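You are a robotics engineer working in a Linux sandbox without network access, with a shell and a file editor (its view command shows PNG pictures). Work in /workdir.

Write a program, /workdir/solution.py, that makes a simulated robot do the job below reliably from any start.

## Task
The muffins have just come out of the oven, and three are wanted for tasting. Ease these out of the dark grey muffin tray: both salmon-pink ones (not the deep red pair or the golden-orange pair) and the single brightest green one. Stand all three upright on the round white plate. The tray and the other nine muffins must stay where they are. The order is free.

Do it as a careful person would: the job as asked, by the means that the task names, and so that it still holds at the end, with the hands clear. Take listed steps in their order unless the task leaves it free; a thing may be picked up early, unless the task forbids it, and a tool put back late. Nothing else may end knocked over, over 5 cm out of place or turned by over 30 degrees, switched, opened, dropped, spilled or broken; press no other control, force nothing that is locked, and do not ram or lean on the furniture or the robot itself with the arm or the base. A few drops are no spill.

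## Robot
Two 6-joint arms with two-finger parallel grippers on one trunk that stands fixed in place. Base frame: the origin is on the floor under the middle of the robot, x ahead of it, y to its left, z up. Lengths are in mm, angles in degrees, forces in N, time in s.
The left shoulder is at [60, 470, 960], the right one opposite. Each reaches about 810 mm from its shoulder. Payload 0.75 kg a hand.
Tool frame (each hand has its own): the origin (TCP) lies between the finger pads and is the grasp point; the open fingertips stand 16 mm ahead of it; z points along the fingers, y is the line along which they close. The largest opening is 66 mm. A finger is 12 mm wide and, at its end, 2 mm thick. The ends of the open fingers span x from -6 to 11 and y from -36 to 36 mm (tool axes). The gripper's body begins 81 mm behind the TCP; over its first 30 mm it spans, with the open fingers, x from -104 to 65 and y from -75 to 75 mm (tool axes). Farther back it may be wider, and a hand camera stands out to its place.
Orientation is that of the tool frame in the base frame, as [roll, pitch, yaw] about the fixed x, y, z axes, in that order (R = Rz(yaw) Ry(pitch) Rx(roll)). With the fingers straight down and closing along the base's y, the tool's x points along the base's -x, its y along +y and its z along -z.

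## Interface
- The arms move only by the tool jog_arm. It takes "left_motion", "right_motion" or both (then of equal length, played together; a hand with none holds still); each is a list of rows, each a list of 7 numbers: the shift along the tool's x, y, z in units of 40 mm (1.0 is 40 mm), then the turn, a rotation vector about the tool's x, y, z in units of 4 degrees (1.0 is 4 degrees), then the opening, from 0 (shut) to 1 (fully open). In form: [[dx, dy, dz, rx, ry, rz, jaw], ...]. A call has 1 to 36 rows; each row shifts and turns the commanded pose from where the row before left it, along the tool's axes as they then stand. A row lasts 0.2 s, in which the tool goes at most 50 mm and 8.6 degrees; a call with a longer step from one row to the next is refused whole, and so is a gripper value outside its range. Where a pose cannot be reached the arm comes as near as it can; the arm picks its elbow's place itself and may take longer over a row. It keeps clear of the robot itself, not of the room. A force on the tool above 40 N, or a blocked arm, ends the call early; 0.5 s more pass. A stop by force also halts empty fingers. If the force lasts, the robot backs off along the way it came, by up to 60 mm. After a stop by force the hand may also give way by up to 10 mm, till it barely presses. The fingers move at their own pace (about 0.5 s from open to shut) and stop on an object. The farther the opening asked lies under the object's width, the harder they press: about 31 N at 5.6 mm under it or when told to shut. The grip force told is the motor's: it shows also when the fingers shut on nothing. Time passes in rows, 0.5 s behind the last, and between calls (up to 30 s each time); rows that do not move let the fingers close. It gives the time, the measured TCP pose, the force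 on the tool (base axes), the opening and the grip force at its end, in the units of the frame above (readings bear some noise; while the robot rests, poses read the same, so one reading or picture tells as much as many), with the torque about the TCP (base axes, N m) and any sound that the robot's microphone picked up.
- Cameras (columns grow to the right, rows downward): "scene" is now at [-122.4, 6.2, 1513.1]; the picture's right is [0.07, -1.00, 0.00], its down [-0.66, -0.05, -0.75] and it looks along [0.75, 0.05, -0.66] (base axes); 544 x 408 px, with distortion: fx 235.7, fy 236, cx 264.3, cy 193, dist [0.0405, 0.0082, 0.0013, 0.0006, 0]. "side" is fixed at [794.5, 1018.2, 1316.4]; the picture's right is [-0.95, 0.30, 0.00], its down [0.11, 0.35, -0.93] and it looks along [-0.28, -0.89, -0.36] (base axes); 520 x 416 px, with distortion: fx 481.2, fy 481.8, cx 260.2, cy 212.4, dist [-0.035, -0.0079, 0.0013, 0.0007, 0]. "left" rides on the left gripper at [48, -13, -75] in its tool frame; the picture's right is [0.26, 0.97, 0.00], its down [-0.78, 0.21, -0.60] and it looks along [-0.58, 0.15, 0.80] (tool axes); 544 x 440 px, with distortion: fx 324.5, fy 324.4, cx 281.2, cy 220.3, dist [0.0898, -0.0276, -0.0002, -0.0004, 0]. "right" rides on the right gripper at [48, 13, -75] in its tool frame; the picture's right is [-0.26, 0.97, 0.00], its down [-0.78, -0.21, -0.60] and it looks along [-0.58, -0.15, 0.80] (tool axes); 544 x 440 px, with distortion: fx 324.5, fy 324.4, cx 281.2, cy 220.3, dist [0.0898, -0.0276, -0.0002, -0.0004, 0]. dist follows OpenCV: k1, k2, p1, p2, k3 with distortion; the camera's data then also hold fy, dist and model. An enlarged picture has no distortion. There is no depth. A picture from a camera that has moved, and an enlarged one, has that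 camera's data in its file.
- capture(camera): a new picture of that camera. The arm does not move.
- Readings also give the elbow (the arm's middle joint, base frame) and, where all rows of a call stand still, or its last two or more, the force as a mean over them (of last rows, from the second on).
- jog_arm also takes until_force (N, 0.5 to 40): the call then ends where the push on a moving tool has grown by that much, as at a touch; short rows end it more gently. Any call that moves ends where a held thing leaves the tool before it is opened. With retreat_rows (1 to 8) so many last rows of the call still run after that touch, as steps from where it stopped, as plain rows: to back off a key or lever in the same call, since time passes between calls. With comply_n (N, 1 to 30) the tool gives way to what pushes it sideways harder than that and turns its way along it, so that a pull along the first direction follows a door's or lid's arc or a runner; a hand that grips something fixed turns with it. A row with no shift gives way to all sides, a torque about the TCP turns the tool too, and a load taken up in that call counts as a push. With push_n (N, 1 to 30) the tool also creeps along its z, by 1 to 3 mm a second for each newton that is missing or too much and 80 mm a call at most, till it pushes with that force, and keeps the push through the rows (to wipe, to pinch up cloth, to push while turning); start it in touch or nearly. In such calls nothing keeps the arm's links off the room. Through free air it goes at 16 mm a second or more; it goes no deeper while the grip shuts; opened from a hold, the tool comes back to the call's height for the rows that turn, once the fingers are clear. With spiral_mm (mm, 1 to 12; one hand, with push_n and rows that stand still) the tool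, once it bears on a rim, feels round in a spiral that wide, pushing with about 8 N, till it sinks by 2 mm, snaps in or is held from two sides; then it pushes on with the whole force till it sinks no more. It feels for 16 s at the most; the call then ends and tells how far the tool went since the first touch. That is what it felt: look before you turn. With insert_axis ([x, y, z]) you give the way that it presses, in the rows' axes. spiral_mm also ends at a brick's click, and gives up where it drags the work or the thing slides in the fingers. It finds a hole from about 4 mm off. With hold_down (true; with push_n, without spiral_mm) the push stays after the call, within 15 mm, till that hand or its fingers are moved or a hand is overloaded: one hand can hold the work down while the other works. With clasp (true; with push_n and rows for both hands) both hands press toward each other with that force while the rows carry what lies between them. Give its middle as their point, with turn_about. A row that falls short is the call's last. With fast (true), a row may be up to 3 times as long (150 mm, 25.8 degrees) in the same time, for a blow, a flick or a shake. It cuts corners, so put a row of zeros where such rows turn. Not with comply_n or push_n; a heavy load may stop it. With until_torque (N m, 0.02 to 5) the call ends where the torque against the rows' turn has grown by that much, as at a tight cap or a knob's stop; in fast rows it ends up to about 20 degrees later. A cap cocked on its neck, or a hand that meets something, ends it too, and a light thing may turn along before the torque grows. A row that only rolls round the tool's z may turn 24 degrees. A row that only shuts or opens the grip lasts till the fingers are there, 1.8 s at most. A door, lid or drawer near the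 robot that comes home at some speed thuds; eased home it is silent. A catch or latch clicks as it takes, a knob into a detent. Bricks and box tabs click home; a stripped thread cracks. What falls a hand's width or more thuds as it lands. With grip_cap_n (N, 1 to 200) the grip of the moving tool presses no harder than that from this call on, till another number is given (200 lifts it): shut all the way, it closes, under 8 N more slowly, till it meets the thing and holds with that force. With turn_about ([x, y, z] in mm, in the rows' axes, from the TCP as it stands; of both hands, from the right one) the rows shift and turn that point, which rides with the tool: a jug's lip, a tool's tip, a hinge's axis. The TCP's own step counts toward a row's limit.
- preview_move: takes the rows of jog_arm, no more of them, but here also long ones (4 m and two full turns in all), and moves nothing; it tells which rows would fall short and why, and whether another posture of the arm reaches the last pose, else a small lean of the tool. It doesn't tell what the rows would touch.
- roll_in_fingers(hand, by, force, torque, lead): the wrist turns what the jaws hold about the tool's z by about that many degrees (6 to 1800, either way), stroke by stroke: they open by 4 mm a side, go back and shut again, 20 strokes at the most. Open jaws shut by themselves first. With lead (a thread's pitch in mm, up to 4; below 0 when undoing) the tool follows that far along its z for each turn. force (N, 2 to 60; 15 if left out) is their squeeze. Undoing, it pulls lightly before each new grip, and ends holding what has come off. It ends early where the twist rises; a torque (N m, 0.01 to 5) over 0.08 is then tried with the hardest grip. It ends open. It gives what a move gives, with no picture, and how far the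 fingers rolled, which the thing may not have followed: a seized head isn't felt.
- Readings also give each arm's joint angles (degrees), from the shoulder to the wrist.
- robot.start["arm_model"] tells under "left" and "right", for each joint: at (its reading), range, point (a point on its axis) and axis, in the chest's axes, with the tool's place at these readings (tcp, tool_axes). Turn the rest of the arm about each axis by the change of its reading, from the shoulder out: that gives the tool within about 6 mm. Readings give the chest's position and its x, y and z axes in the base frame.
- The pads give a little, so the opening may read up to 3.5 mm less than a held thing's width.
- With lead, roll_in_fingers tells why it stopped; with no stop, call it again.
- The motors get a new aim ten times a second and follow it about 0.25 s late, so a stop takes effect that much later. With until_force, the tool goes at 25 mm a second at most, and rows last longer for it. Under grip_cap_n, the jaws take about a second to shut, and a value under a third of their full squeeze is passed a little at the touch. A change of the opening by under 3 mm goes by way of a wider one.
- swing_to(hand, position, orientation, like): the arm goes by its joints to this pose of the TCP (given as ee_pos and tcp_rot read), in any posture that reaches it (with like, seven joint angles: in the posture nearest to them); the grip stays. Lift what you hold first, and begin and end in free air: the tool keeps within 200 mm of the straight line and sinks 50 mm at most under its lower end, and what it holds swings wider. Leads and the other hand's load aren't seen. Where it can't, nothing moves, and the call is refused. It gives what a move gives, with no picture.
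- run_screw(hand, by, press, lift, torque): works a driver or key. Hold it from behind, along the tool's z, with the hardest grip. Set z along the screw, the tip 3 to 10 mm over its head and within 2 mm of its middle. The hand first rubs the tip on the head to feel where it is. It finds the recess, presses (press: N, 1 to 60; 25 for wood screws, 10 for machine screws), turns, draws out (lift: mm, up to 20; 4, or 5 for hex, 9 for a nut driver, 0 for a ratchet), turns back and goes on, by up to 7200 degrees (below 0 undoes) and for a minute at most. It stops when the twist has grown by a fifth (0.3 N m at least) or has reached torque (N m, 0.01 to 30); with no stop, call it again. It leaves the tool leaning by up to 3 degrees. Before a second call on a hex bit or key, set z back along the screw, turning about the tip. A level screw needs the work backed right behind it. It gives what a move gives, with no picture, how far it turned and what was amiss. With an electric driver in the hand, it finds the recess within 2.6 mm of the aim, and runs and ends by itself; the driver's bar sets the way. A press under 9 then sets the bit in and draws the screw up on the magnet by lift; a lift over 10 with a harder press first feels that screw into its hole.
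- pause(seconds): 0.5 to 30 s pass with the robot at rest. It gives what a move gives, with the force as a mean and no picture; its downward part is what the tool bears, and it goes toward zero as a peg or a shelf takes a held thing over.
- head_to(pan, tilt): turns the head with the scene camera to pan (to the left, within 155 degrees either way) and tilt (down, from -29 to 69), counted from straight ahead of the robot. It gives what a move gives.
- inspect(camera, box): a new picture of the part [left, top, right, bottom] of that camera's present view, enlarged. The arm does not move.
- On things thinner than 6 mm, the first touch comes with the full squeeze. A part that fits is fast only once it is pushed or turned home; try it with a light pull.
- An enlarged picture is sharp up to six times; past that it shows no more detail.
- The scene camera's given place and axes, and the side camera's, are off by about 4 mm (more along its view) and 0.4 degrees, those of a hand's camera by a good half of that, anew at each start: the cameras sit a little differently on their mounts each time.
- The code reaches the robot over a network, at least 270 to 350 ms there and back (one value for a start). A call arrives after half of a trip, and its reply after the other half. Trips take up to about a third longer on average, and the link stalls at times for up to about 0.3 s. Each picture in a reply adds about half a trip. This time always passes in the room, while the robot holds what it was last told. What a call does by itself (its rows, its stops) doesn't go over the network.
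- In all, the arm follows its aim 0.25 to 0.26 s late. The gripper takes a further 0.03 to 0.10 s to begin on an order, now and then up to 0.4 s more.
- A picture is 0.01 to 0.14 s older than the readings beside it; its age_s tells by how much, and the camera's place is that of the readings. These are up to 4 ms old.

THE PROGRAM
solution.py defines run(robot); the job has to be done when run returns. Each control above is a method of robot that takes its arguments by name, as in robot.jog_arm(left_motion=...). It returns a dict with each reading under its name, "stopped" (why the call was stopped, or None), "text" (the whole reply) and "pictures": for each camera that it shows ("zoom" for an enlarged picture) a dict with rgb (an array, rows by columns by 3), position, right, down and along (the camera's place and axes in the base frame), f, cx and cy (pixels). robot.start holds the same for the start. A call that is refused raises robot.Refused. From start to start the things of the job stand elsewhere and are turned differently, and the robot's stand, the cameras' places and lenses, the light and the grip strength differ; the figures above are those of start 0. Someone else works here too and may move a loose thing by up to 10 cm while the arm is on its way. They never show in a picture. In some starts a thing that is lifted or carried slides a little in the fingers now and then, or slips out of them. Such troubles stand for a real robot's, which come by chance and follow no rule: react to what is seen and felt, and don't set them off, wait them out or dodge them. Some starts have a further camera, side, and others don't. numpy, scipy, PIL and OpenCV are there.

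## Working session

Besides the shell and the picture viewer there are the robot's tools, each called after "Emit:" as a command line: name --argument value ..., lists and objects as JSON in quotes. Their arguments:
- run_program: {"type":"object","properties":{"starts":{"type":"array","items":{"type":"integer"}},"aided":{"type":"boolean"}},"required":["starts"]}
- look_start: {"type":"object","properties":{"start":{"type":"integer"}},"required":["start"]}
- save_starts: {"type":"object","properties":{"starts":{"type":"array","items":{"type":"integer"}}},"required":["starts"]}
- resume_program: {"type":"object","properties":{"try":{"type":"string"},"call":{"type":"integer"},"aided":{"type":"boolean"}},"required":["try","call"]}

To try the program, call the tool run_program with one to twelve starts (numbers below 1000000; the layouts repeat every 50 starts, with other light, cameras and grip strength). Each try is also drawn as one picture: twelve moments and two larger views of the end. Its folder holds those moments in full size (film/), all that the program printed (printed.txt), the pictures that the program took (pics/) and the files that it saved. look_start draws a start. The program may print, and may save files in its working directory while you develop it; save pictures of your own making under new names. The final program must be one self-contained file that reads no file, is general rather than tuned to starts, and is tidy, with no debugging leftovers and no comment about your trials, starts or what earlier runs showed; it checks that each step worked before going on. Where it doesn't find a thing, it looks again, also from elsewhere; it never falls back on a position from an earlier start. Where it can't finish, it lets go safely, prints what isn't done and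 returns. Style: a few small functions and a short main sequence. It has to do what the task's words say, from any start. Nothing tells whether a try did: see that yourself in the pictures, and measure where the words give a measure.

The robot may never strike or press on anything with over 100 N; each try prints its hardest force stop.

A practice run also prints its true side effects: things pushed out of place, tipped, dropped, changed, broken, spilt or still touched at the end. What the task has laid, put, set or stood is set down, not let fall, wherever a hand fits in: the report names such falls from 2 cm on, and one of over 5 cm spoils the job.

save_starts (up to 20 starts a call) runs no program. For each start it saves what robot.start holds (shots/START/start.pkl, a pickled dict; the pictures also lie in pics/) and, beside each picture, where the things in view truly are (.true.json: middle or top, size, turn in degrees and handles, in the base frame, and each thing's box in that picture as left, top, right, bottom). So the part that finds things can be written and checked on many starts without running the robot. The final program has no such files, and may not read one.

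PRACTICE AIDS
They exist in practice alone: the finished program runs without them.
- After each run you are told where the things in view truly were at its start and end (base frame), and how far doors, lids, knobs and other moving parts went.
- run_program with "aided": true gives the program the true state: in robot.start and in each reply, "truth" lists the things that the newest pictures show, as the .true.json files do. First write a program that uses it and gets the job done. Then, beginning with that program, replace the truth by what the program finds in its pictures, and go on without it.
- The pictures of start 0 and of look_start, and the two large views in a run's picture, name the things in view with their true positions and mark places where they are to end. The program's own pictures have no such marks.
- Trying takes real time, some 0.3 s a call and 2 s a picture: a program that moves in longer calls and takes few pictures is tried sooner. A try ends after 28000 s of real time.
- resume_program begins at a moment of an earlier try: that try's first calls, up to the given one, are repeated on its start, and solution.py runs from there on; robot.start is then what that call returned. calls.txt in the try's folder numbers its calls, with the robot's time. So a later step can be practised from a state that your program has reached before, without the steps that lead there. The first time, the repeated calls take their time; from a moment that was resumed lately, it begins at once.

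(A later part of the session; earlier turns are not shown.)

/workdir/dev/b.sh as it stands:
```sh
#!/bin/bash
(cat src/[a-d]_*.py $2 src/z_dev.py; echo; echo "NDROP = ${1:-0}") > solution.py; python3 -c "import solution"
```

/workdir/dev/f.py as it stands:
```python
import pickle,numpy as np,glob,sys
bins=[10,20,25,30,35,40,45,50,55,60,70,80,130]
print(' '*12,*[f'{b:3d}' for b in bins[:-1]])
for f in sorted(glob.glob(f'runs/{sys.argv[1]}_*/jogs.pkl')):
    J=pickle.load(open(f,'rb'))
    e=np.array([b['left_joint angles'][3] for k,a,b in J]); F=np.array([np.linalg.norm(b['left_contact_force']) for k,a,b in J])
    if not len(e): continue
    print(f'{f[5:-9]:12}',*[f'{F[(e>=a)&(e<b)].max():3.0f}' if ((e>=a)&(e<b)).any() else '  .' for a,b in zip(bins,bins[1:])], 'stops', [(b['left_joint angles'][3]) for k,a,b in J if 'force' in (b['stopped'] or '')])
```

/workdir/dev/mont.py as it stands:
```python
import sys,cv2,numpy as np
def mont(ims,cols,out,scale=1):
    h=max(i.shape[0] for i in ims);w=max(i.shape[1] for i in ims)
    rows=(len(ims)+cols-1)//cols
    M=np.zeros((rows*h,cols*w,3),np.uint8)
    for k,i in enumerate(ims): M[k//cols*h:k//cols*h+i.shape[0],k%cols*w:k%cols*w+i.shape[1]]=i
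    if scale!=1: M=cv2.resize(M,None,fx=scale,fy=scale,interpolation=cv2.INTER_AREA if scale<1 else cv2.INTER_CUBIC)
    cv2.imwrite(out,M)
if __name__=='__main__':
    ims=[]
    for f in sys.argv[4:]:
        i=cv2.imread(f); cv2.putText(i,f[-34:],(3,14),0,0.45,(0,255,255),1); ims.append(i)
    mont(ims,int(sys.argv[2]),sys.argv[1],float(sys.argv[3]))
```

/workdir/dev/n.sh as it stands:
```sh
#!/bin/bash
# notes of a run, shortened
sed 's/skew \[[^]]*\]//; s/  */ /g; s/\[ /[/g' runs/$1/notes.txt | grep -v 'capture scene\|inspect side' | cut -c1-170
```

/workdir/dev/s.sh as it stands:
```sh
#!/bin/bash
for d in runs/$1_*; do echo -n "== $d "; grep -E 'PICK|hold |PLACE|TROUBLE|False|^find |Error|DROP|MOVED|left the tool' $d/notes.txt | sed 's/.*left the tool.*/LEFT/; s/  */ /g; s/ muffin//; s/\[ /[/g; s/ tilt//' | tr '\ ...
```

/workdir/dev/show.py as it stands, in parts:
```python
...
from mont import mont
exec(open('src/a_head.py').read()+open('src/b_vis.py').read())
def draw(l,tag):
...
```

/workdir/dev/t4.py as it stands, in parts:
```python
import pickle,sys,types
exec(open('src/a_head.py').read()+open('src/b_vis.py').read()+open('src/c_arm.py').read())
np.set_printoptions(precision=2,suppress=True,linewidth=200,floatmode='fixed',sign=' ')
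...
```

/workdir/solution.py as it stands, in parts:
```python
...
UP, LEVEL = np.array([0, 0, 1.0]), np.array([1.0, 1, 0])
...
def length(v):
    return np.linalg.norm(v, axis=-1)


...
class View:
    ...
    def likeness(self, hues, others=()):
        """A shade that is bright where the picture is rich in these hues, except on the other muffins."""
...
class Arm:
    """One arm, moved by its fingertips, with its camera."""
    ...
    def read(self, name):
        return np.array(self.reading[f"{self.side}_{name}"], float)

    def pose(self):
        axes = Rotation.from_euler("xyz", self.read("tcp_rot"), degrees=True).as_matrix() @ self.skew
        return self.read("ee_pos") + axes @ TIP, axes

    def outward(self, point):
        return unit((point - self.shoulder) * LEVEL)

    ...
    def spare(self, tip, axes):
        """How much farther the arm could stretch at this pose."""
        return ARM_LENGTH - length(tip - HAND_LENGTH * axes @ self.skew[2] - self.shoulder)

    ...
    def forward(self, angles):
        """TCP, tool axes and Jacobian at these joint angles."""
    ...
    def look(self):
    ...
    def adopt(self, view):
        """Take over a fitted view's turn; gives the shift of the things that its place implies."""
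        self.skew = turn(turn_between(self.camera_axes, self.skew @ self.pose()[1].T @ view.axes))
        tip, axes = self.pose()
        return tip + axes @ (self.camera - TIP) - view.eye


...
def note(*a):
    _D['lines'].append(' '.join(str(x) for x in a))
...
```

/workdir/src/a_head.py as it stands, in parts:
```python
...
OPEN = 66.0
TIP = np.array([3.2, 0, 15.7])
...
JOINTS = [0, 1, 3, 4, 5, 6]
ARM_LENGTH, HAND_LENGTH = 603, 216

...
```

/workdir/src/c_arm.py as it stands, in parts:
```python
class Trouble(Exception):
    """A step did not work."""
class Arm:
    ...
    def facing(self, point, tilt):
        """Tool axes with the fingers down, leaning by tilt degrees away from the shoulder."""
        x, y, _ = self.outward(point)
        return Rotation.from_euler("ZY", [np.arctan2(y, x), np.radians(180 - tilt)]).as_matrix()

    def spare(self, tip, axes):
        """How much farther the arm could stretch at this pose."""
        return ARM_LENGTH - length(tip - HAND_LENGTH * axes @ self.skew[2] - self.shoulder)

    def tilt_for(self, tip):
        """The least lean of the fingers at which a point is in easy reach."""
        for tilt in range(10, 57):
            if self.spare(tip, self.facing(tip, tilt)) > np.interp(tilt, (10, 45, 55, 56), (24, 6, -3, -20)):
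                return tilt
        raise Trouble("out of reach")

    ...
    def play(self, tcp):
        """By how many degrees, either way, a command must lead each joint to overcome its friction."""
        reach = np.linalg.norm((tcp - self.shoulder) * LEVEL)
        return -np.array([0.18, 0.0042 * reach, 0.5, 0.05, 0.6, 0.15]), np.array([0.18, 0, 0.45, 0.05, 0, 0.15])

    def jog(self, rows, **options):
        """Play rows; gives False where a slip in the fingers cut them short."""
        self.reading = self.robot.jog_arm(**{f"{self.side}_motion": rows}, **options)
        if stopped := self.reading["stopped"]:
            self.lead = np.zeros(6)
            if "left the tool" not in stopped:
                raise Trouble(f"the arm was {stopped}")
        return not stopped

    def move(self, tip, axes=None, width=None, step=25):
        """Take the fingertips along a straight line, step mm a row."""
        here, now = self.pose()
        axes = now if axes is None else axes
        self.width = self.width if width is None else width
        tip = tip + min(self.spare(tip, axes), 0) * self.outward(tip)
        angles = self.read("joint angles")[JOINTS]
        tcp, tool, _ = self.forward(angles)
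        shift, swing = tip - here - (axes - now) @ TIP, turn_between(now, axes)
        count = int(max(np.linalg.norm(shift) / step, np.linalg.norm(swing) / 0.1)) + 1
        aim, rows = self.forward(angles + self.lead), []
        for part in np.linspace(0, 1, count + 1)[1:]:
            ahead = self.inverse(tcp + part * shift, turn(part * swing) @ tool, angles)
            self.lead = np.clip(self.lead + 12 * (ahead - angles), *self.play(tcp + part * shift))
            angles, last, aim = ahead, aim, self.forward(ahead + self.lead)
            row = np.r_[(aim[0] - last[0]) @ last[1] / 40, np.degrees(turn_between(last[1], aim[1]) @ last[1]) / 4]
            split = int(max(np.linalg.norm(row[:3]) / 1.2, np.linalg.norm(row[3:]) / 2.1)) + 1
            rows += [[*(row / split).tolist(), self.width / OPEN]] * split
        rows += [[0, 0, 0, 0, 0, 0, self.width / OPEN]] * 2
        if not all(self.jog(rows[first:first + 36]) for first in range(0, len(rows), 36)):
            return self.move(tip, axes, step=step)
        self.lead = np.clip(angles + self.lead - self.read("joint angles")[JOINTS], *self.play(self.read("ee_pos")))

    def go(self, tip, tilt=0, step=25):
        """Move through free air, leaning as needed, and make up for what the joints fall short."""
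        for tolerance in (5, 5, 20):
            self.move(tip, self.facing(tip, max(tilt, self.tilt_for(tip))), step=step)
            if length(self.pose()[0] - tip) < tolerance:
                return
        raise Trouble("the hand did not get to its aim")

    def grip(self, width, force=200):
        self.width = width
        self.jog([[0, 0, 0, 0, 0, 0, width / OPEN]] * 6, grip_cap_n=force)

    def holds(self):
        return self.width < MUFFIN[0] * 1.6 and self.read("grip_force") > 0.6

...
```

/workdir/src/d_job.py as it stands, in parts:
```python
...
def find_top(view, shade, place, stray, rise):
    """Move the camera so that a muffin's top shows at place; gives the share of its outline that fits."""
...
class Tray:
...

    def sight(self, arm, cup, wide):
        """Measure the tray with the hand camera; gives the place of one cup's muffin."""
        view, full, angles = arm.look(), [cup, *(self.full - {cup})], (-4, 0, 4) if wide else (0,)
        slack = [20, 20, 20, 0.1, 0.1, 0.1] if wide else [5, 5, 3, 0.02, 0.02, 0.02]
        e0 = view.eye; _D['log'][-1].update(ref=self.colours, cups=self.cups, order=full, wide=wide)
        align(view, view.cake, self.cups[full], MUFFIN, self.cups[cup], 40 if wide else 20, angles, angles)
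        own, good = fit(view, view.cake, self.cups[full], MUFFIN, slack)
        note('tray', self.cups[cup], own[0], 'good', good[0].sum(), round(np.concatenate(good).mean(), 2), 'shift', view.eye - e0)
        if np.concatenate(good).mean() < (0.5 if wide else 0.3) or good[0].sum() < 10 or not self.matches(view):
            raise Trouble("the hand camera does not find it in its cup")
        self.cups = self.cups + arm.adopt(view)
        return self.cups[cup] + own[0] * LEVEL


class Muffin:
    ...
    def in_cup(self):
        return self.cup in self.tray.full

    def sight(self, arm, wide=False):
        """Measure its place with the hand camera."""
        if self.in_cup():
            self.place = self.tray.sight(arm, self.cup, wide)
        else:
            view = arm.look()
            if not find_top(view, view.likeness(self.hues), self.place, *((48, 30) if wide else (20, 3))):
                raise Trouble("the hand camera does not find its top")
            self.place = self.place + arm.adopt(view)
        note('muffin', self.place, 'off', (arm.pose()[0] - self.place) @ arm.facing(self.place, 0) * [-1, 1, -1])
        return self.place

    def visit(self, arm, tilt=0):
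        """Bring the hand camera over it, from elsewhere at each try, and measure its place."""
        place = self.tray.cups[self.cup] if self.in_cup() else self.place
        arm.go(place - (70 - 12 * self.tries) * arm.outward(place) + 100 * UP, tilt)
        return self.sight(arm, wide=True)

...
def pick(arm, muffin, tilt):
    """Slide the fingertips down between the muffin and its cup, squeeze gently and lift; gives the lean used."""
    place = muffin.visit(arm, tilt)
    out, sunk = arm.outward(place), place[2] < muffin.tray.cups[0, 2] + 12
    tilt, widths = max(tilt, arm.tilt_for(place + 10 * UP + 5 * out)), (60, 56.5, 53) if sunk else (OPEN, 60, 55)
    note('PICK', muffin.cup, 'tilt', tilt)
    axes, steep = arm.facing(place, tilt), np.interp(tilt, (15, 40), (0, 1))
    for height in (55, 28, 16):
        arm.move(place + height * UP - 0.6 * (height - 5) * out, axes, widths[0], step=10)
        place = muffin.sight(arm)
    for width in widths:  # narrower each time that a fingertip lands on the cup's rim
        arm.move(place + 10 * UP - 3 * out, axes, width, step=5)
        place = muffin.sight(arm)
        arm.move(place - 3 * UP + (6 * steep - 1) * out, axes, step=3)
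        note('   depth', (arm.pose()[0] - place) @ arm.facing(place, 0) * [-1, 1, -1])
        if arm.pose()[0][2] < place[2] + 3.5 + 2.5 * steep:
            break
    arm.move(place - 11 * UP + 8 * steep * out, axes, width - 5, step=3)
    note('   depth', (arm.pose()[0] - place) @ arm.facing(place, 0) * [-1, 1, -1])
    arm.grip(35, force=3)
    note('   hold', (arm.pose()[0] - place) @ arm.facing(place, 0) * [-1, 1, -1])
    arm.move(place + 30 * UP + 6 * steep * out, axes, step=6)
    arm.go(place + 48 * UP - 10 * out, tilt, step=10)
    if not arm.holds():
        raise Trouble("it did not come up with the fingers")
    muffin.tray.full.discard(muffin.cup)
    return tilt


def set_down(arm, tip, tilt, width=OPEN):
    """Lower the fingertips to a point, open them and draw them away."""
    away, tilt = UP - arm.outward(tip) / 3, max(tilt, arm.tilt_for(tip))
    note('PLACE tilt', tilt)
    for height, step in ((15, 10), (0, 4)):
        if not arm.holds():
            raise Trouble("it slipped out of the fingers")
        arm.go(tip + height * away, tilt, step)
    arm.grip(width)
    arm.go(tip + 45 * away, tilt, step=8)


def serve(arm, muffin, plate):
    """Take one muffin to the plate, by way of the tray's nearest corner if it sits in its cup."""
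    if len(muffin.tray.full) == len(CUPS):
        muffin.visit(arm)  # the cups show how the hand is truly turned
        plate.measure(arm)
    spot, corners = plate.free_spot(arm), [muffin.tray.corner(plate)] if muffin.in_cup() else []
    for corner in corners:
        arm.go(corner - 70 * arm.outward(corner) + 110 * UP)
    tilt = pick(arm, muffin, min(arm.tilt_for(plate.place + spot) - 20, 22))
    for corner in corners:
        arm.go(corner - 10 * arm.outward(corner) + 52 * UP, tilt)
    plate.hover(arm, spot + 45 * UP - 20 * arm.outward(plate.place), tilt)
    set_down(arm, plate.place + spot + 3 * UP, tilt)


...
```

```bash
cd /workdir && python3 - <<'E'
import pickle,numpy as np,glob,types
import solution as S
for s in (23,13,35,38,19,0):
    st=pickle.load(open(f'shots/{s}/start.pkl','rb'))
    P=np.array(st['arm_model']['left']['point']); m=st['arm_model']['left']
    print(s, S.length(np.diff(P[[1,3,5]],axis=0)), S.length(np.diff(P[[1,3,5]],axis=0)).sum(), (P[5]-m['tcp'])@np.transpose(m['tool_axes']))
    f=sorted(glob.glob(f'runs/01[49]_start{s}/jogs.pkl'))[-1]
    a=S.Arm(types.SimpleNamespace(start=st),'left'); D=[]
    for k,x,b in pickle.load(open(f,'rb')):
        a.reading=b; t,tool,_=a.forward(a.read('joint angles')[S.JOINTS]); D.append(t-a.read('ee_pos'))
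        e=b['left_joint angles'][3]
        if e<30: print('  ',e,round(a.spare(*a.pose()),1), round(S.length(t-200*tool[:,2]-a.shoulder),1),D[-1])
    print(np.mean(D,0),np.std(D,0))
E
```

```text
23 [ 305.8  300.1] 605.9416185150078 [  -0.1   -0.0 -199.8]
   28.6 7.5 598.8 [ 0.2  0.2 -0.7]
   29.5 8.1 598.0 [ 0.4  0.4 -1.3]
   29.3 8.1 598.2 [-0.1 -0.6 -0.4]
   28.7 7.0 598.7 [ 0.4 -0.1  0.8]
   23.2 3.4 602.4 [ 0.5 -0.5  0.4]
   17.9 0.9 604.6 [ 0.1 -0.6 -0.8]
   12.3 0.1 605.0 [-0.4 -0.7  0.1]
   12.9 0.2 605.4 [ 0.2 -0.1 -0.6]
   13.2 0.2 605.3 [-0.1 -0.1 -0.6]
   19.7 2.1 603.7 [ 0.3 -0.8 -0.4]
[ 0.1 -0.1 -0.2] [ 0.2  0.3  0.4]
13 [ 305.8  300.0] 605.8600198536647 [  -0.0   -0.0 -199.8]
   27.1 6.1 600.0 [-0.4 -0.2  0.6]
   29.5 8.2 598.1 [ 0.9  0.2 -0.4]
   28.2 7.0 599.1 [ 0.8  0.1 -0.8]
   29.9 8.4 597.7 [ 0.8  0.1  0.3]
   29.9 8.4 597.7 [ 0.2 -0.3  0.6]
   29.8 8.5 597.8 [ 0.3 -0.3 -0.0]
   29.2 7.7 598.3 [-0.3 -0.3 -0.5]
   29.0 7.4 598.5 [-0.2 -0.2  0.7]
   29.7 8.2 597.9 [ 0.6 -0.0  0.8]
   29.3 7.6 598.2 [ 0.3  0.2 -0.4]
[ 0.1  0.0 -0.1] [ 0.3  0.2  0.4]
35 [ 305.9  300.0] 605.8312853314144 [  -0.0   -0.0 -199.7]
[ 0.1  0.1  0.1] [ 0.2  0.3  0.4]
38 [ 305.8  300.0] 605.7617683258254 [  -0.1   -0.1 -199.7]
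   29.7 8.4 597.7 [ 0.7  0.2 -0.2]
   29.6 8.3 597.8 [ 0.3  0.1  0.7]
[-0.1  0.1  0.0] [ 0.3  0.2  0.4]
19 [ 305.8  300.0] 605.8320096457705 [  -0.1    0.0 -199.8]
[ 0.0 -0.1 -0.1] [ 0.3  0.3  0.3]
0 [ 305.9  300.0] 605.8816709059264 [  -0.1   -0.0 -199.8]
   28.5 7.2 598.9 [-0.0 -0.1 -0.3]
   25.5 4.9 601.1 [-0.2 -0.4 -0.9]
   24.6 4.3 601.6 [-0.1 -0.3  0.3]
   29.8 8.0 597.8 [-0.4 -0.3 -0.9]
   29.3 7.8 598.2 [-0.4 -0.5 -0.6]
   28.0 6.8 599.3 [-0.1 -0.2  0.1]
   28.2 6.8 599.1 [-0.5 -0.4 -1.0]
   29.5 7.8 598.0 [-0.1  0.3 -0.4]
   28.3 6.9 599.0 [-0.1 -0.3  0.8]
   28.4 7.1 599.0 [ 0.5  0.2 -0.1]
   28.6 7.0 598.8 [ 0.2  0.3  0.1]
   29.0 7.3 598.5 [ 0.3  0.1  0.2]
[ 0.1  0.0 -0.1] [ 0.2  0.3  0.4]
```

```bash
cd /workdir && python3 - <<'E'
p='src/c_arm.py'; s=open(p).read()
s=s.replace("length(tip - HAND_LENGTH * axes @ self.skew[2] - self.shoulder)","length(tip - axes @ (TIP + HAND_LENGTH * self.skew[2]) - self.shoulder)")
s=s.replace("(10, 45, 55, 56), (24, 6, -3, -20)","(10, 42, 55, 56), (28, 21, 2, -20)")
old=s[s.index("    def jog(self"):s.index("    def move(self")]
s=s.replace(old,'''    def jog(self, rows, **options):
        """Play rows; gives why they were cut short, if they were."""
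        for first in range(0, len(rows), 36):
            self.reading = self.robot.jog_arm(**{f"{self.side}_motion": rows[first:first + 36]}, **options)
            if self.reading["stopped"]:
                self.lead = np.zeros(6)
                return self.reading["stopped"]

''')
old=s[s.index("        rows += [[0, 0, 0, 0, 0, 0, self.width / OPEN]] * 2"):s.index("    def go(self")]
s=s.replace(old,'''        if stopped := self.jog(rows + [[0, 0, 0, 0, 0, 0, self.width / OPEN]] * 2):
            # With the arm nearly straight, the joints' friction alone can read as too much force.
            harmless = "left the tool" in stopped or self.spare(*self.pose()) < 40
            if not harmless or length(self.pose()[0] - tip) > length(here - tip) - 1:
                raise Trouble(f"the arm {stopped}")
            return self.move(tip, axes, step=step)
        self.lead = np.clip(angles + self.lead - self.read("joint angles")[JOINTS], *self.play(self.read("ee_pos")))

''')
open(p,'w').write(s)
p='src/a_head.py'; s=open(p).read()
s=s.replace("603, 216","603, 200")
open(p,'w').write(s)
p='src/d_job.py'; s=open(p).read()
s=s.replace("- 20, 22))","- 20, 27))")
old=s[s.index("    for height, step in ((15, 10), (0, 4)):"):s.index("    arm.grip(width)\n    arm.go(tip + 45")]
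s=s.replace(old,'''    if not arm.holds():
        raise Trouble("it slipped out of the fingers")
    arm.go(tip + 15 * away, tilt, step=10)
    arm.move(tip, arm.facing(tip, tilt), step=4)
''')
open(p,'w').write(s)
E
dev/b.sh 0
```

```text
(no output)
```

Emit:
run_program --starts '[23,35,38,73,0,61,63,31]' --aided true

```text
start 23: the program ran to its end; ended at 298 s after 155 calls; force stops 0; side effects: none; picture: runs/020_start23/film.png
truly, at the start (base frame, mm): pink muffin middle [730.0, 505.0, 930.0]; plate top [576.0, 15.0, 946.0], turned -72.0 degrees; pink muffin middle [728.0, 587.0, 932.0]; bright green muffin middle [811.0, 590.0, 932.0]; side plate middle [576.0, 15.0, 950.0], turned -72.0 degrees
truly, at the end (base frame, mm): pink muffin middle [564.0, -22.0, 963.0]; plate top [576.0, 15.0, 946.0], turned -72.0 degrees; pink muffin middle [611.0, 32.0, 965.0]; bright green muffin middle [540.0, 46.0, 965.0]
truly, parts that move: cooker front right knob turns from 0 (shut) to 160 (open) degrees: 0 at the start, 0 to 0 on the way, 0 at the end; cooker back right knob turns from 0 (shut) to 160 (open) degrees: 0 at the start, 0 to 0 on the way, 0 at the end; top drawer slides from 0 (shut) to 615 (open) mm: 0 at the start, 0 to 0 on the way, 0 at the end; second drawer slides from 0 (shut) to 615 (open) mm: 0 at the start, 0 to 0 on the way, 0 at the end; cooker oven dial turns from 0 (shut) to 260 (open) degrees: 0 at the start, 0 to 0 on the way, 0 at the end
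Trouble with the green muffin: the hand camera does not find it in its cup.

start 35: the program ran to its end; ended at 223 s after 119 calls; force stops 0; side effects: none; picture: runs/020_start35/film.png
truly, at the start (base frame, mm): pink muffin middle [630.0, 605.0, 930.0]; plate top [479.0, 126.0, 946.0], turned -116.0 degrees; pink muffin middle [628.0, 687.0, 932.0]; bright green muffin middle [711.0, 690.0, 932.0]; side plate middle [479.0, 126.0, 950.0], turned -116.0 degrees; wooden coaster middle [644.0, 416.0, 944.0], turned -94.0 degrees
truly, at the end (base frame, mm): pink muffin middle [470.0, 83.0, 963.0]; plate top [479.0, 126.0, 946.0], turned -116.0 degrees; pink muffin middle [517.0, 138.0, 964.0]; bright green muffin middle [437.0, 152.0, 965.0]; cooker back right knob middle [477.0, 665.0, 825.0], turned to 0.0 degrees (shut 0.0, open 160.0)
truly, parts that move: cooker front right knob turns from 0 (shut) to 160 (open) degrees: 0 at the start, 0 to 0 on the way, 0 at the end; cooker back right knob turns from 0 (shut) to 160 (open) degrees: 0 at the start, 0 to 0 on the way, 0 at the end; top drawer slides from 0 (shut) to 615 (open) mm: 0 at the start, 0 to 0 on the way, 0 at the end; second drawer slides from 0 (shut) to 615 (open) mm: 0 at the start, 0 to 0 on the way, 0 at the end

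start 38: the program ran to its end; ended at 213 s after 120 calls; force stops 0; side effects: none; picture: runs/020_start38/film.png
truly, at the start (base frame, mm): pink muffin middle [480.0, 355.0, 930.0]; plate top [328.0, -170.0, 946.0], turned -162.0 degrees; pink muffin middle [478.0, 437.0, 932.0]; bright green muffin middle [561.0, 440.0, 932.0]; red muffin middle [475.0, 521.0, 932.0]; red muffin middle [471.0, 605.0, 931.0]; large burner cap middle [490.0, 407.0, 901.0], turned -90.0 degrees; muffin tin middle [559.0, 482.0, 925.0], turned -88.0 degrees; large burner crown middle [490.0, 407.0, 892.0], turned -90.0 degrees; yellow muffin middle [558.0, 524.0, 932.0]; side plate middle [328.0, -170.0, 950.0], turned -162.0 degrees; pale green muffin middle [564.0, 357.0, 932.0]; yellow muffin middle [555.0, 607.0, 932.0]; pan support middle [605.0, 414.0, 895.0], turned -90.0 degrees; cooker back right knob middle [327.0, 415.0, 825.0], turned to 0.0 degrees (shut 0.0, open 160.0); cooker oven dial middle [328.0, 550.0, 825.0], turned to 0.0 degrees (shut 0.0, open 260.0)
truly, at the end (base frame, mm): pink muffin middle [303.0, -204.0, 963.0]; plate top [328.0, -170.0, 946.0], turned -162.0 degrees; pink muffin middle [371.0, -173.0, 964.0]; bright green muffin middle [316.0, -131.0, 965.0]; cooker back left knob middle [327.0, 685.0, 825.0], turned to 0.0 degrees (shut 0.0, open 160.0); cooker front left knob middle [327.0, 775.0, 825.0], turned to 0.0 degrees (shut 0.0, open 160.0); red muffin middle [471.0, 604.0, 931.0]; cooker oven dial middle [328.0, 550.0, 825.0], turned to 0.0 degrees (shut 0.0, open 260.0); small burner cap middle [493.0, 693.0, 901.0], turned -90.0 degrees; red muffin middle [475.0, 520.0, 932.0]; small burner crown middle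 [493.0, 693.0, 892.0], turned -90.0 degrees; yellow muffin middle [554.0, 607.0, 932.0]
truly, parts that move: cooker back right knob turns from 0 (shut) to 160 (open) degrees: 0 at the start, 0 to 0 on the way, 0 at the end; cooker oven dial turns from 0 (shut) to 260 (open) degrees: 0 at the start, 0 to 0 on the way, 0 at the end; cooker front right knob turns from 0 (shut) to 160 (open) degrees: 0 at the start, 0 to 0 on the way, 0 at the end; cooker back left knob turns from 0 (shut) to 160 (open) degrees: 0 at the start, 0 to 0 on the way, 0 at the end; cooker front left knob turns from 0 (shut) to 160 (open) degrees: 0 at the start, 0 to 0 on the way, 0 at the end; top drawer slides from 0 (shut) to 615 (open) mm: 0 at the start, 0 to 0 on the way, 0 at the end; second drawer slides from 0 (shut) to 615 (open) mm: 0 at the start, 0 to 0 on the way, 0 at the end

start 73: the program ran to its end; ended at 287 s after 156 calls; force stops 0; side effects: none; picture: runs/020_start73/film.png
truly, at the start (base frame, mm): pink muffin middle [730.0, 505.0, 930.0]; plate top [576.0, 15.0, 946.0], turned -72.0 degrees; pink muffin middle [728.0, 587.0, 932.0]; bright green muffin middle [811.0, 590.0, 932.0]; side plate middle [576.0, 15.0, 950.0], turned -72.0 degrees
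truly, at the end (base frame, mm): pink muffin middle [565.0, -23.0, 963.0]; plate top [576.0, 15.0, 946.0], turned -72.0 degrees; pink muffin middle [615.0, 29.0, 964.0]; bright green muffin middle [547.0, 40.0, 965.0]
truly, parts that move: cooker front right knob turns from 0 (shut) to 160 (open) degrees: 0 at the start, 0 to 0 on the way, 0 at the end; cooker back right knob turns from 0 (shut) to 160 (open) degrees: 0 at the start, 0 to 0 on the way, 0 at the end; top drawer slides from 0 (shut) to 615 (open) mm: 0 at the start, 0 to 0 on the way, 0 at the end; second drawer slides from 0 (shut) to 615 (open) mm: 0 at the start, 0 to 0 on the way, 0 at the end; cooker oven dial turns from 0 (shut) to 260 (open) degrees: 0 at the start, 0 to 0 on the way, 0 at the end
Trouble with the green muffin: the hand camera does not find it in its cup.

start 0: the program ran to its end; ended at 227 s after 125 calls; force stops 0; side effects: none; picture: runs/020_start0/film.png
truly, at the start (base frame, mm): pink muffin middle [680.0, 455.0, 930.0]; plate top [544.0, -57.0, 946.0], turned 167.0 degrees; pink muffin middle [678.0, 537.0, 932.0]; bright green muffin middle [761.0, 540.0, 932.0]; side plate middle [544.0, -57.0, 950.0], turned 167.0 degrees
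truly, at the end (base frame, mm): pink muffin middle [532.0, -96.0, 963.0]; plate top [544.0, -57.0, 946.0], turned 167.0 degrees; pink muffin middle [587.0, -48.0, 964.0]; bright green muffin middle [513.0, -23.0, 965.0]
truly, parts that move: cooker back right knob turns from 0 (shut) to 160 (open) degrees: 0 at the start, 0 to 0 on the way, 0 at the end; cooker front right knob turns from 0 (shut) to 160 (open) degrees: 0 at the start, 0 to 0 on the way, 0 at the end; top drawer slides from 0 (shut) to 615 (open) mm: 0 at the start, 0 to 0 on the way, 0 at the end; second drawer slides from 0 (shut) to 615 (open) mm: 0 at the start, 0 to 0 on the way, 0 at the end

start 61: the program ran to its end; ended at 222 s after 120 calls; force stops 0; side effects: none; picture: runs/020_start61/film.png
truly, at the start (base frame, mm): pink muffin middle [680.0, 455.0, 930.0]; plate top [538.0, 8.0, 946.0], turned -25.0 degrees; pink muffin middle [678.0, 537.0, 932.0]; bright green muffin middle [761.0, 540.0, 932.0]; side plate middle [538.0, 8.0, 950.0], turned -25.0 degrees
truly, at the end (base frame, mm): pink muffin middle [527.0, -30.0, 963.0]; plate top [538.0, 8.0, 946.0], turned -25.0 degrees; pink muffin middle [580.0, 21.0, 964.0]; bright green muffin middle [505.0, 43.0, 965.0]
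truly, parts that move: cooker back right knob turns from 0 (shut) to 160 (open) degrees: 0 at the start, 0 to 0 on the way, 0 at the end; cooker front right knob turns from 0 (shut) to 160 (open) degrees: 0 at the start, 0 to 0 on the way, 0 at the end; cooker oven dial turns from 0 (shut) to 260 (open) degrees: 0 at the start, 0 to 0 on the way, 0 at the end; top drawer slides from 0 (shut) to 615 (open) mm: 0 at the start, 0 to 0 on the way, 0 at the end; second drawer slides from 0 (shut) to 615 (open) mm: 0 at the start, 0 to 0 on the way, 0 at the end

start 63: the program ran to its end; ended at 227 s after 121 calls; force stops 0; side effects: none; picture: runs/020_start63/film.png
truly, at the start (base frame, mm): pink muffin middle [480.0, 355.0, 930.0]; plate top [345.0, -180.0, 946.0], turned 70.0 degrees; pink muffin middle [478.0, 437.0, 932.0]; bright green muffin middle [561.0, 440.0, 932.0]; red muffin middle [475.0, 521.0, 932.0]; red muffin middle [471.0, 605.0, 931.0]; large burner cap middle [490.0, 407.0, 901.0], turned -90.0 degrees; muffin tin middle [559.0, 482.0, 925.0], turned -88.0 degrees; large burner crown middle [490.0, 407.0, 892.0], turned -90.0 degrees; yellow muffin middle [558.0, 524.0, 932.0]; pale green muffin middle [564.0, 357.0, 932.0]; yellow muffin middle [555.0, 607.0, 932.0]; side plate middle [345.0, -180.0, 950.0], turned 70.0 degrees; pan support middle [605.0, 414.0, 895.0], turned -90.0 degrees; cooker back right knob middle [327.0, 415.0, 825.0], turned to 0.0 degrees (shut 0.0, open 160.0); cooker oven dial middle [328.0, 550.0, 825.0], turned to 0.0 degrees (shut 0.0, open 260.0)
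truly, at the end (base frame, mm): pink muffin middle [321.0, -213.0, 963.0]; plate top [345.0, -180.0, 946.0], turned 70.0 degrees; pink muffin middle [389.0, -186.0, 964.0]; bright green muffin middle [333.0, -142.0, 964.0]; cooker back left knob middle [327.0, 685.0, 825.0], turned to 0.0 degrees (shut 0.0, open 160.0); cooker front left knob middle [327.0, 775.0, 825.0], turned to 0.0 degrees (shut 0.0, open 160.0); red muffin middle [471.0, 604.0, 931.0]; cooker oven dial middle [328.0, 550.0, 825.0], turned to 0.0 degrees (shut 0.0, open 260.0); small burner cap middle [493.0, 693.0, 901.0], turned -90.0 degrees; red muffin middle [475.0, 520.0, 932.0]
truly, parts that move: cooker back right knob turns from 0 (shut) to 160 (open) degrees: 0 at the start, 0 to 0 on the way, 0 at the end; cooker oven dial turns from 0 (shut) to 260 (open) degrees: 0 at the start, 0 to 0 on the way, 0 at the end; cooker front right knob turns from 0 (shut) to 160 (open) degrees: 0 at the start, 0 to 0 on the way, 0 at the end; cooker back left knob turns from 0 (shut) to 160 (open) degrees: 0 at the start, 0 to 0 on the way, 0 at the end; cooker front left knob turns from 0 (shut) to 160 (open) degrees: 0 at the start, 0 to 0 on the way, 0 at the end; top drawer slides from 0 (shut) to 615 (open) mm: 0 at the start, 0 to 0 on the way, 0 at the end; second drawer slides from 0 (shut) to 615 (open) mm: 0 at the start, 0 to 0 on the way, 0 at the end

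start 31: the program ran to its end; ended at 213 s after 120 calls; force stops 0; side effects: none; picture: runs/020_start31/film.png
truly, at the start (base frame, mm): pink muffin middle [480.0, 355.0, 930.0]; plate top [318.0, -120.0, 946.0], turned 89.0 degrees; pink muffin middle [478.0, 437.0, 932.0]; bright green muffin middle [561.0, 440.0, 932.0]; side plate middle [318.0, -120.0, 950.0], turned 89.0 degrees; red muffin middle [475.0, 521.0, 932.0]; red muffin middle [471.0, 605.0, 931.0]; large burner cap middle [490.0, 407.0, 901.0], turned -90.0 degrees; large burner crown middle [490.0, 407.0, 892.0], turned -90.0 degrees; cooker back right knob middle [327.0, 415.0, 825.0], turned to 0.0 degrees (shut 0.0, open 160.0); cooker oven dial middle [328.0, 550.0, 825.0], turned to 0.0 degrees (shut 0.0, open 260.0); muffin tin middle [559.0, 482.0, 925.0], turned -88.0 degrees; yellow muffin middle [558.0, 524.0, 932.0]; yellow muffin middle [555.0, 607.0, 932.0]; cooker front right knob middle [327.0, 325.0, 825.0], turned to 0.0 degrees (shut 0.0, open 160.0); pale green muffin middle [564.0, 357.0, 932.0]
truly, at the end (base frame, mm): pink muffin middle [293.0, -154.0, 963.0]; plate top [318.0, -120.0, 946.0], turned 89.0 degrees; pink muffin middle [357.0, -128.0, 964.0]; bright green muffin middle [301.0, -82.0, 965.0]; cooker back left knob middle [327.0, 685.0, 825.0], turned to 0.0 degrees (shut 0.0, open 160.0); cooker front left knob middle [327.0, 775.0, 825.0], turned to 0.0 degrees (shut 0.0, open 160.0); red muffin middle [471.0, 605.0, 931.0]; cooker oven dial middle [328.0, 550.0, 825.0], turned to 0.0 degrees (shut 0.0, open 260.0); small burner cap middle [493.0, 693.0, 901.0], turned -90.0 degrees; small burner crown middle [493.0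, 693.0, 892.0], turned -90.0 degrees; red muffin middle [475.0, 521.0, 932.0]
truly, parts that move: cooker back right knob turns from 0 (shut) to 160 (open) degrees: 0 at the start, 0 to 0 on the way, 0 at the end; cooker oven dial turns from 0 (shut) to 260 (open) degrees: 0 at the start, 0 to 0 on the way, 0 at the end; cooker front right knob turns from 0 (shut) to 160 (open) degrees: 0 at the start, 0 to 0 on the way, 0 at the end; cooker back left knob turns from 0 (shut) to 160 (open) degrees: 0 at the start, 0 to 0 on the way, 0 at the end; cooker front left knob turns from 0 (shut) to 160 (open) degrees: 0 at the start, 0 to 0 on the way, 0 at the end; top drawer slides from 0 (shut) to 615 (open) mm: 0 at the start, 0 to 0 on the way, 0 at the end; second drawer slides from 0 (shut) to 615 (open) mm: 0 at the start, 0 to 0 on the way, 0 at the end
```

```bash
cd /workdir && dev/s.sh 020; python3 dev/f.py 020; for s in 23 73; do dev/n.sh 020_start$s | grep -B22 'TROUBLE' | grep -v casts| cut -c1-130; echo; done
```

```text
== runs/020_start0 PICK 0 27; hold [5.5 -0.4 -9.3];PLACE 50;PICK 1 27; hold [6.4 0.9 -8.1];PLACE 51;PICK 5 45; hold [11.8 -0.3 -4.8];PLACE 45;35 1.0;31 1.0;31 1.0;
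== runs/020_start23 PICK 0 37; hold [10.8 0.4 -4.6];PLACE 45;PICK 1 40; hold [12.4 0.9 -5.0];PLACE 45;PICK 5 56;TROUBLE the hand camera does not find it in its cup;find 0.59 [782.0 572.5 959.6] 0.005;PICK 5 56; hold [5.3 0.4 -0.4];PLACE 56;35 1.0;30 1.0;27 1.0;
== runs/020_start31 PICK 0 13; hold [1.8 -0.2 -10.5];PLACE 32;PICK 1 12; hold [1.5 1.0 -11.1];PLACE 33;PICK 5 10; hold [1.7 1.1 -10.7];PLACE 18;29 1.0;34 1.0;33 1.0;
== runs/020_start35 PICK 0 14; hold [1.2 -0.1 -9.3];PLACE 14;PICK 1 19; hold [2.8 0.4 -11.1];PLACE 19;PICK 5 38; hold [12.3 0.2 -6.9];PLACE 38;36 1.0;36 1.0;30 1.0;
== runs/020_start38 PICK 0 24; hold [6.5 -0.0 -8.7];PLACE 44;PICK 1 24; hold [4.8 0.8 -9.4];PLACE 44;PICK 5 10; hold [0.8 -0.7 -11.1];PLACE 28;31 1.0;27 1.0;25 1.0;
== runs/020_start61 PICK 0 23; hold [5.5 -0.8 -9.5];PLACE 39;PICK 1 24; hold [3.8 -0.1 -9.8];PLACE 39;PICK 5 44; hold [12.3 0.3 -4.9];PLACE 44;29 1.0;34 1.0;26 1.0;
== runs/020_start63 PICK 0 27; hold [6.7 -0.3 -9.1];PLACE 48;PICK 1 27; hold [5.9 1.1 -9.4];PLACE 48;PICK 5 13; hold [2.2 -0.1 -9.9];PLACE 33;22 1.0;31 1.0;27 1.0;
== runs/020_start73 PICK 0 37; hold [10.8 -0.8 -4.4];PLACE 45;PICK 1 40; hold [11.6 -0.1 -6.4];PLACE 46;PICK 5 56;TROUBLE the hand camera does not find it in its cup;find 0.58 [788.4 579.0 962.9] 0.005;PICK 5 56; hold [-1.7 -3.6 1.7];PLACE 56;35 1.0;23 1.0;34 1.0;
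              10  20  25  30  35  40  45  50  55  60  70  80
020_start0     .   .   .  28  33  29  35  28  22  25  22  14 stops []
020_start23   18  30  32  33  28  33  33  24   6  18  10  19 stops []
020_start31    .   .   .   .   .  29  32   .   .  20  16  20 stops []
020_start35    .   .   .   .   .  11  36  34  26  25  21  22 stops []
020_start38    .   .   .   .   .  37  32   .   .  19  17  22 stops []
020_start61    .   .   .   .  10  35  35  30  29   8  22  20 stops []
020_start63    .   .   .   .  35  37  29   .   .  21   9  20 stops []
020_start73    9  28  28  28  27  35  33  25   7  18  19  16 stops []
muffin [817.2 590.6 933.3] off [-70.8 2.2 100.5]
PICK 5 tilt 56
 move l [787.5 585.8 988.3] err [2.1 -0.5 1.6] F [-28.1 -3.5 -2.0] w 60.0 g 0.0 t 172.7 
 [30] capture left 
tray [817.6 590.9 933.3] [-0.2 -0.2 -0.2] good 22 0.68 shift [-0.6 -0.7 3.3]
muffin [818.1 591.5 931.1] off [-29.2 -1.5 58.6]
 move l [804.4 589.3 959.1] err [3.7 1.6 -0.9] F [-29.3 -5.5 -1.6] w 60.0 g 0.0 t 175.3 
 [31] capture left 
tray [818.3 591.7 931.1] [-0.2 -0.4 0.2] good 32 0.59 shift [-1.4 -0.1 -1.6]
muffin [819.3 591.5 932.3] off [-11.1 1.2 26.0]
 move l [812.8 590.4 948.3] err [2.5 -1.4 -7.1] F [1.6 1.0 4.8] w 60.0 g 0.1 t 177.7 
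 [32] capture left 
tray [819.6 591.9 932.3] [-0.0 -0.3 0.1] good 24 0.51 shift [-2.1 0.9 -0.8]
muffin [821.3 591.9 933.3] off [-6.4 -2.1 7.9]
 move l [818.3 591.4 943.3] err [1.0 -1.9 -17.8] F [17.3 3.6 3.9] w 60.0 g 0.1 t 179.8 
 [33] capture left 
tray [821.3 592.2 933.3] [-0.0 -0.0 0.1] good 13 0.33 shift [-39.2 20.5 5.3]
TROUBLE the hand camera does not find it in its cup

tray [815.6 586.8 934.5] [-0.6 -0.1 -0.2] good 24 0.87 shift [-7.1 2.0 -0.3]
muffin [821.5 586.6 934.0] off [-73.7 3.2 101.7]
PICK 5 tilt 56
 move l [791.9 582.1 989.0] err [1.1 2.8 1.1] F [-25.3 -2.0 -2.1] w 59.7 g 0.1 t 161.7 
 [30] capture left 
tray [822.1 586.8 934.0] [-0.4 -0.0 -0.1] good 26 0.67 shift [-0.1 -3.6 3.4]
muffin [821.7 590.5 932.0] off [-29.4 -1.1 57.9]
 move l [808.1 588.4 960.0] err [-0.8 2.7 -1.4] F [-25.4 -2.6 -0.2] w 59.7 g 0.0 t 164.2 
 [31] capture left 
tray [822.2 590.5 932.0] [-0.2 -0.3 0.2] good 31 0.54 shift [-1.4 -1.0 -0.9]
muffin [823.3 591.3 932.6] off [-15.8 2.3 26.0]
 move l [816.8 590.3 948.6] err [-0.4 -3.0 -4.0] F [9.1 -0.2 1.5] w 59.7 g 0.1 t 166.4 
 [32] capture left 
tray [823.5 591.6 932.6] [-0.2 -0.2 0.4] good 22 0.43 shift [-5.7 -2.1 -3.3]
muffin [829.1 593.4 936.5] off [-13.6 -4.1 8.1]
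 move l [826.2 593.0 946.5] err [-11.5 -3.4 -4.8] F [4.6 0.2 -4.9] w 59.7 g 0.0 t 168.3 
 [33] capture left 
tray [829.3 593.7 936.5] [0.1 -0.2 -0.1] good 7 0.32 shift [-9.2 9.8 -4.2]
TROUBLE the hand camera does not find it in its cup
```

```bash
cd /workdir && dev/n.sh 020_start73 | grep -A40 '^find' | grep -v casts| cut -c1-130;  python3 dev/show.py 3 0.9 020_start73:31..33 020_start23:31..33
```

```text
find 0.58 [788.4 579.0 962.9] 0.005
 move l [665.6 499.2 1052.0] err [2.1 6.2 -3.6] F [-24.7 0.3 -10.6] w 65.6 g 0.0 t 214.6 
 move l [665.6 499.2 1052.0] err [1.9 -1.6 -3.9] F [24.9 1.0 6.6] w 65.6 g 0.0 t 216.0 
 move l [755.7 582.5 1042.0] err [0.5 0.3 -0.7] F [-26.6 -4.1 -6.1] w 65.6 g 0.2 t 218.3 
 [40] capture left 
tray [812.9 591.8 942.0] [-0.2 -0.1 -0.7] good 13 0.9 shift [-7.8 -3.3 6.9]
muffin [821.6 591.0 933.4] off [-65.7 2.8 108.0]
PICK 5 tilt 56
 move l [792.0 586.3 988.4] err [1.8 0.5 1.2] F [-25.9 -5.8 -2.4] w 59.6 g 0.0 t 221.8 
 [41] capture left 
tray [821.8 591.1 933.4] [-0.4 -0.0 -0.2] good 25 0.7 shift [1.1 -1.5 2.6]
muffin [820.6 591.8 931.9] off [-27.4 -0.6 57.6]
 move l [807.0 589.6 959.9] err [1.6 3.5 -0.7] F [-27.2 -5.0 -0.3] w 59.6 g 0.0 t 224.3 
 [42] capture left 
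tray [821.0 591.8 931.9] [-0.2 -0.2 0.2] good 31 0.59 shift [-1.9 -0.0 -0.9]
muffin [822.6 591.7 932.7] off [-13.6 3.7 26.5]
 move l [816.1 590.7 948.7] err [-0.3 -1.7 -7.7] F [5.2 2.3 3.4] w 59.6 g 0.0 t 226.7 
 [43] capture left 
tray [822.8 591.9 932.7] [-0.2 -0.1 0.4] good 24 0.52 shift [-3.7 0.1 -0.1]
muffin [826.1 592.5 933.0] off [-10.8 -2.1 8.1]
 move l [823.2 592.1 943.0] err [-9.5 -2.2 0.4] F [-6.0 -0.1 -5.5] w 59.6 g 0.0 t 228.6 
 [44] capture left 
tray [826.4 592.6 933.0] [-0.2 0.0 -0.0] good 24 0.47 shift [1.8 1.0 -0.0]
muffin [824.2 592.2 932.8] off [-10.7 -0.6 10.6]
 move l [829.2 592.9 929.8] err [-8.9 -2.2 9.9] F [2.2 1.7 5.8] w 59.6 g 0.0 t 231.4 
 depth [-4.1 -0.8 6.9]
 move l [821.3 591.7 942.8] err [-6.4 -1.6 0.3] F [-20.5 -3.3 -2.9] w 56.6 g 0.1 t 233.0 
 [45] capture left 
tray [824.4 592.2 932.8] [-0.2 -0.1 0.5] good 22 0.45 shift [2.4 -3.3 0.1]
muffin [822.6 592.5 933.1] off [-8.1 -0.8 9.9]
 move l [827.6 593.3 930.1] err [-8.1 -2.5 5.8] F [-12.1 -3.6 15.6] w 56.4 g 0.1 t 235.8 
 depth [-3.4 -1.2 2.8]
 move l [830.5 593.8 922.1] err [-9.2 -3.6 12.8] F [-4.9 -1.4 21.2] w 52.0 g 1.3 t 238.0 
 depth [-1.7 -2.1 1.8]
 grip [821.5 588.7 934.8] F [-2.2 -0.2 21.2] w 48.6 g 2.3 t 240.2 
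```

View /workdir/dev/m1.png

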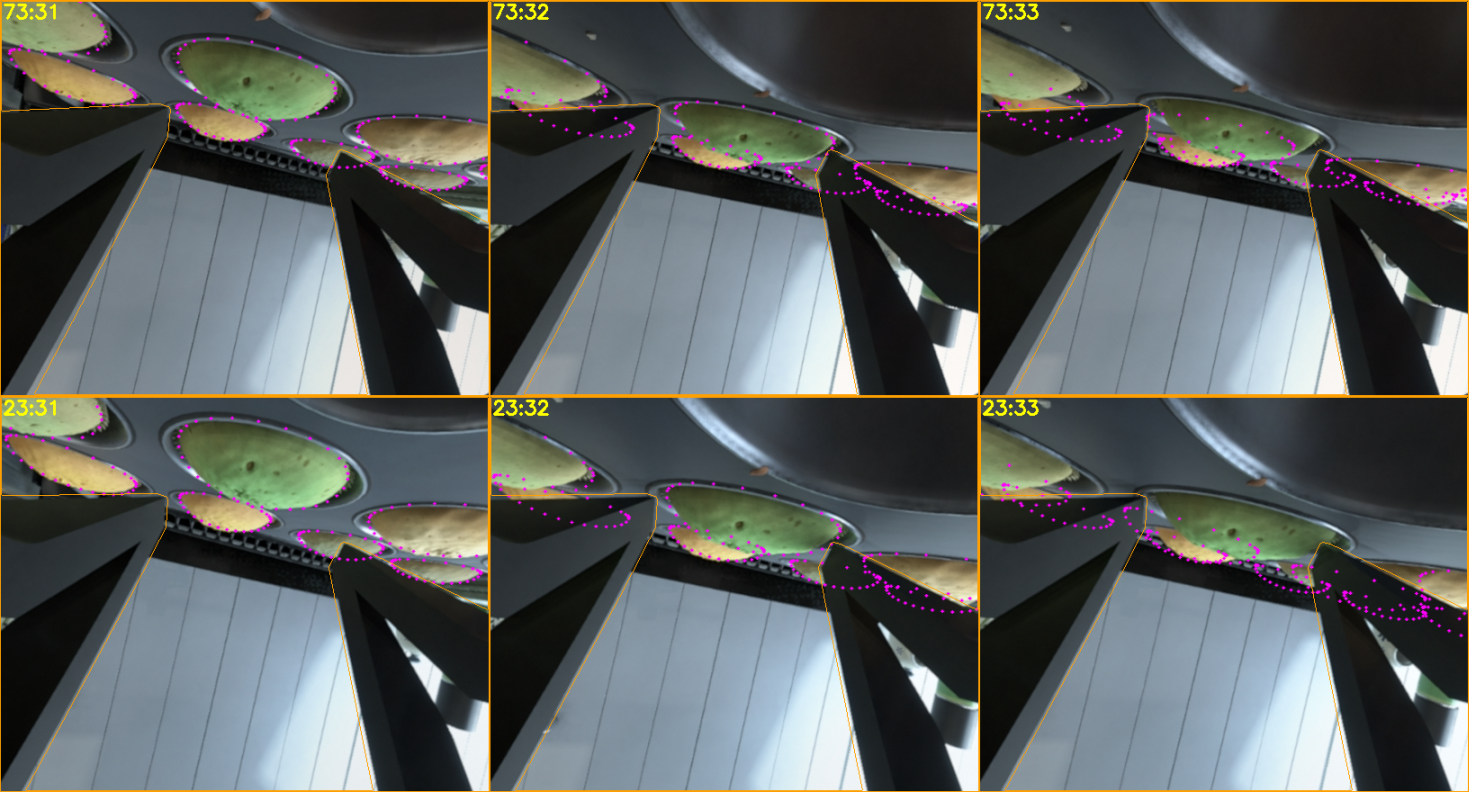

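```bash
cd /workdir && python3 - <<'E'
p='src/d_job.py'; s=open(p).read()
s=s.replace('''    def sight(self, arm, cup, wide):
        """Measure the tray with the hand camera; gives the place of one cup's muffin."""
        view, full, angles = arm.look(), [cup, *(self.full - {cup})], (-4, 0, 4) if wide else (0,)
''','''    def sight(self, arm, view, cup, wide):
        """Measure the tray in a view of the hand camera; gives the place of one cup's muffin."""
        full, angles = [cup, *(self.full - {cup})], (-4, 0, 4) if wide else (0,)
''')
old=s[s.index('''        """Measure its place with the hand camera."""'''):s.index("        note('muffin'")]
s=s.replace(old,'''        """Measure its place with the hand camera, unless that sees it too nearly edge-on."""
        view = arm.look()
        if view.eye[2] < self.place[2] + 34:
            return self.place
        if self.in_cup():
            self.place = self.tray.sight(arm, view, self.cup, wide)
        elif find_top(view, view.likeness(self.hues), self.place, *((48, 30) if wide else (20, 3))):
            self.place = self.place + arm.adopt(view)
        else:
            raise Trouble("the hand camera does not find its top")
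''')
s=s.replace('''        place = self.tray.cups[self.cup] if self.in_cup() else self.place
        arm.go(place - (70 - 12 * self.tries) * arm.outward(place) + 100 * UP, tilt)
''','''        if self.in_cup():
            self.place = self.tray.cups[self.cup]
        arm.go(self.place - (70 - 12 * self.tries) * arm.outward(self.place) + 100 * UP, tilt)
''')
open(p,'w').write(s)
E
dev/b.sh 0; sed -i 's/(10, 42, 55, 56), (28, 21, 2, -20)/(10, 35, 55, 56), (12, 7, 2, -20)/' solution.py; grep -n '(10, 35, 55' solution.py
```

```text
239:            if self.spare(tip, self.facing(tip, tilt)) > np.interp(tilt, (10, 35, 55, 56), (12, 7, 2, -20)):
```

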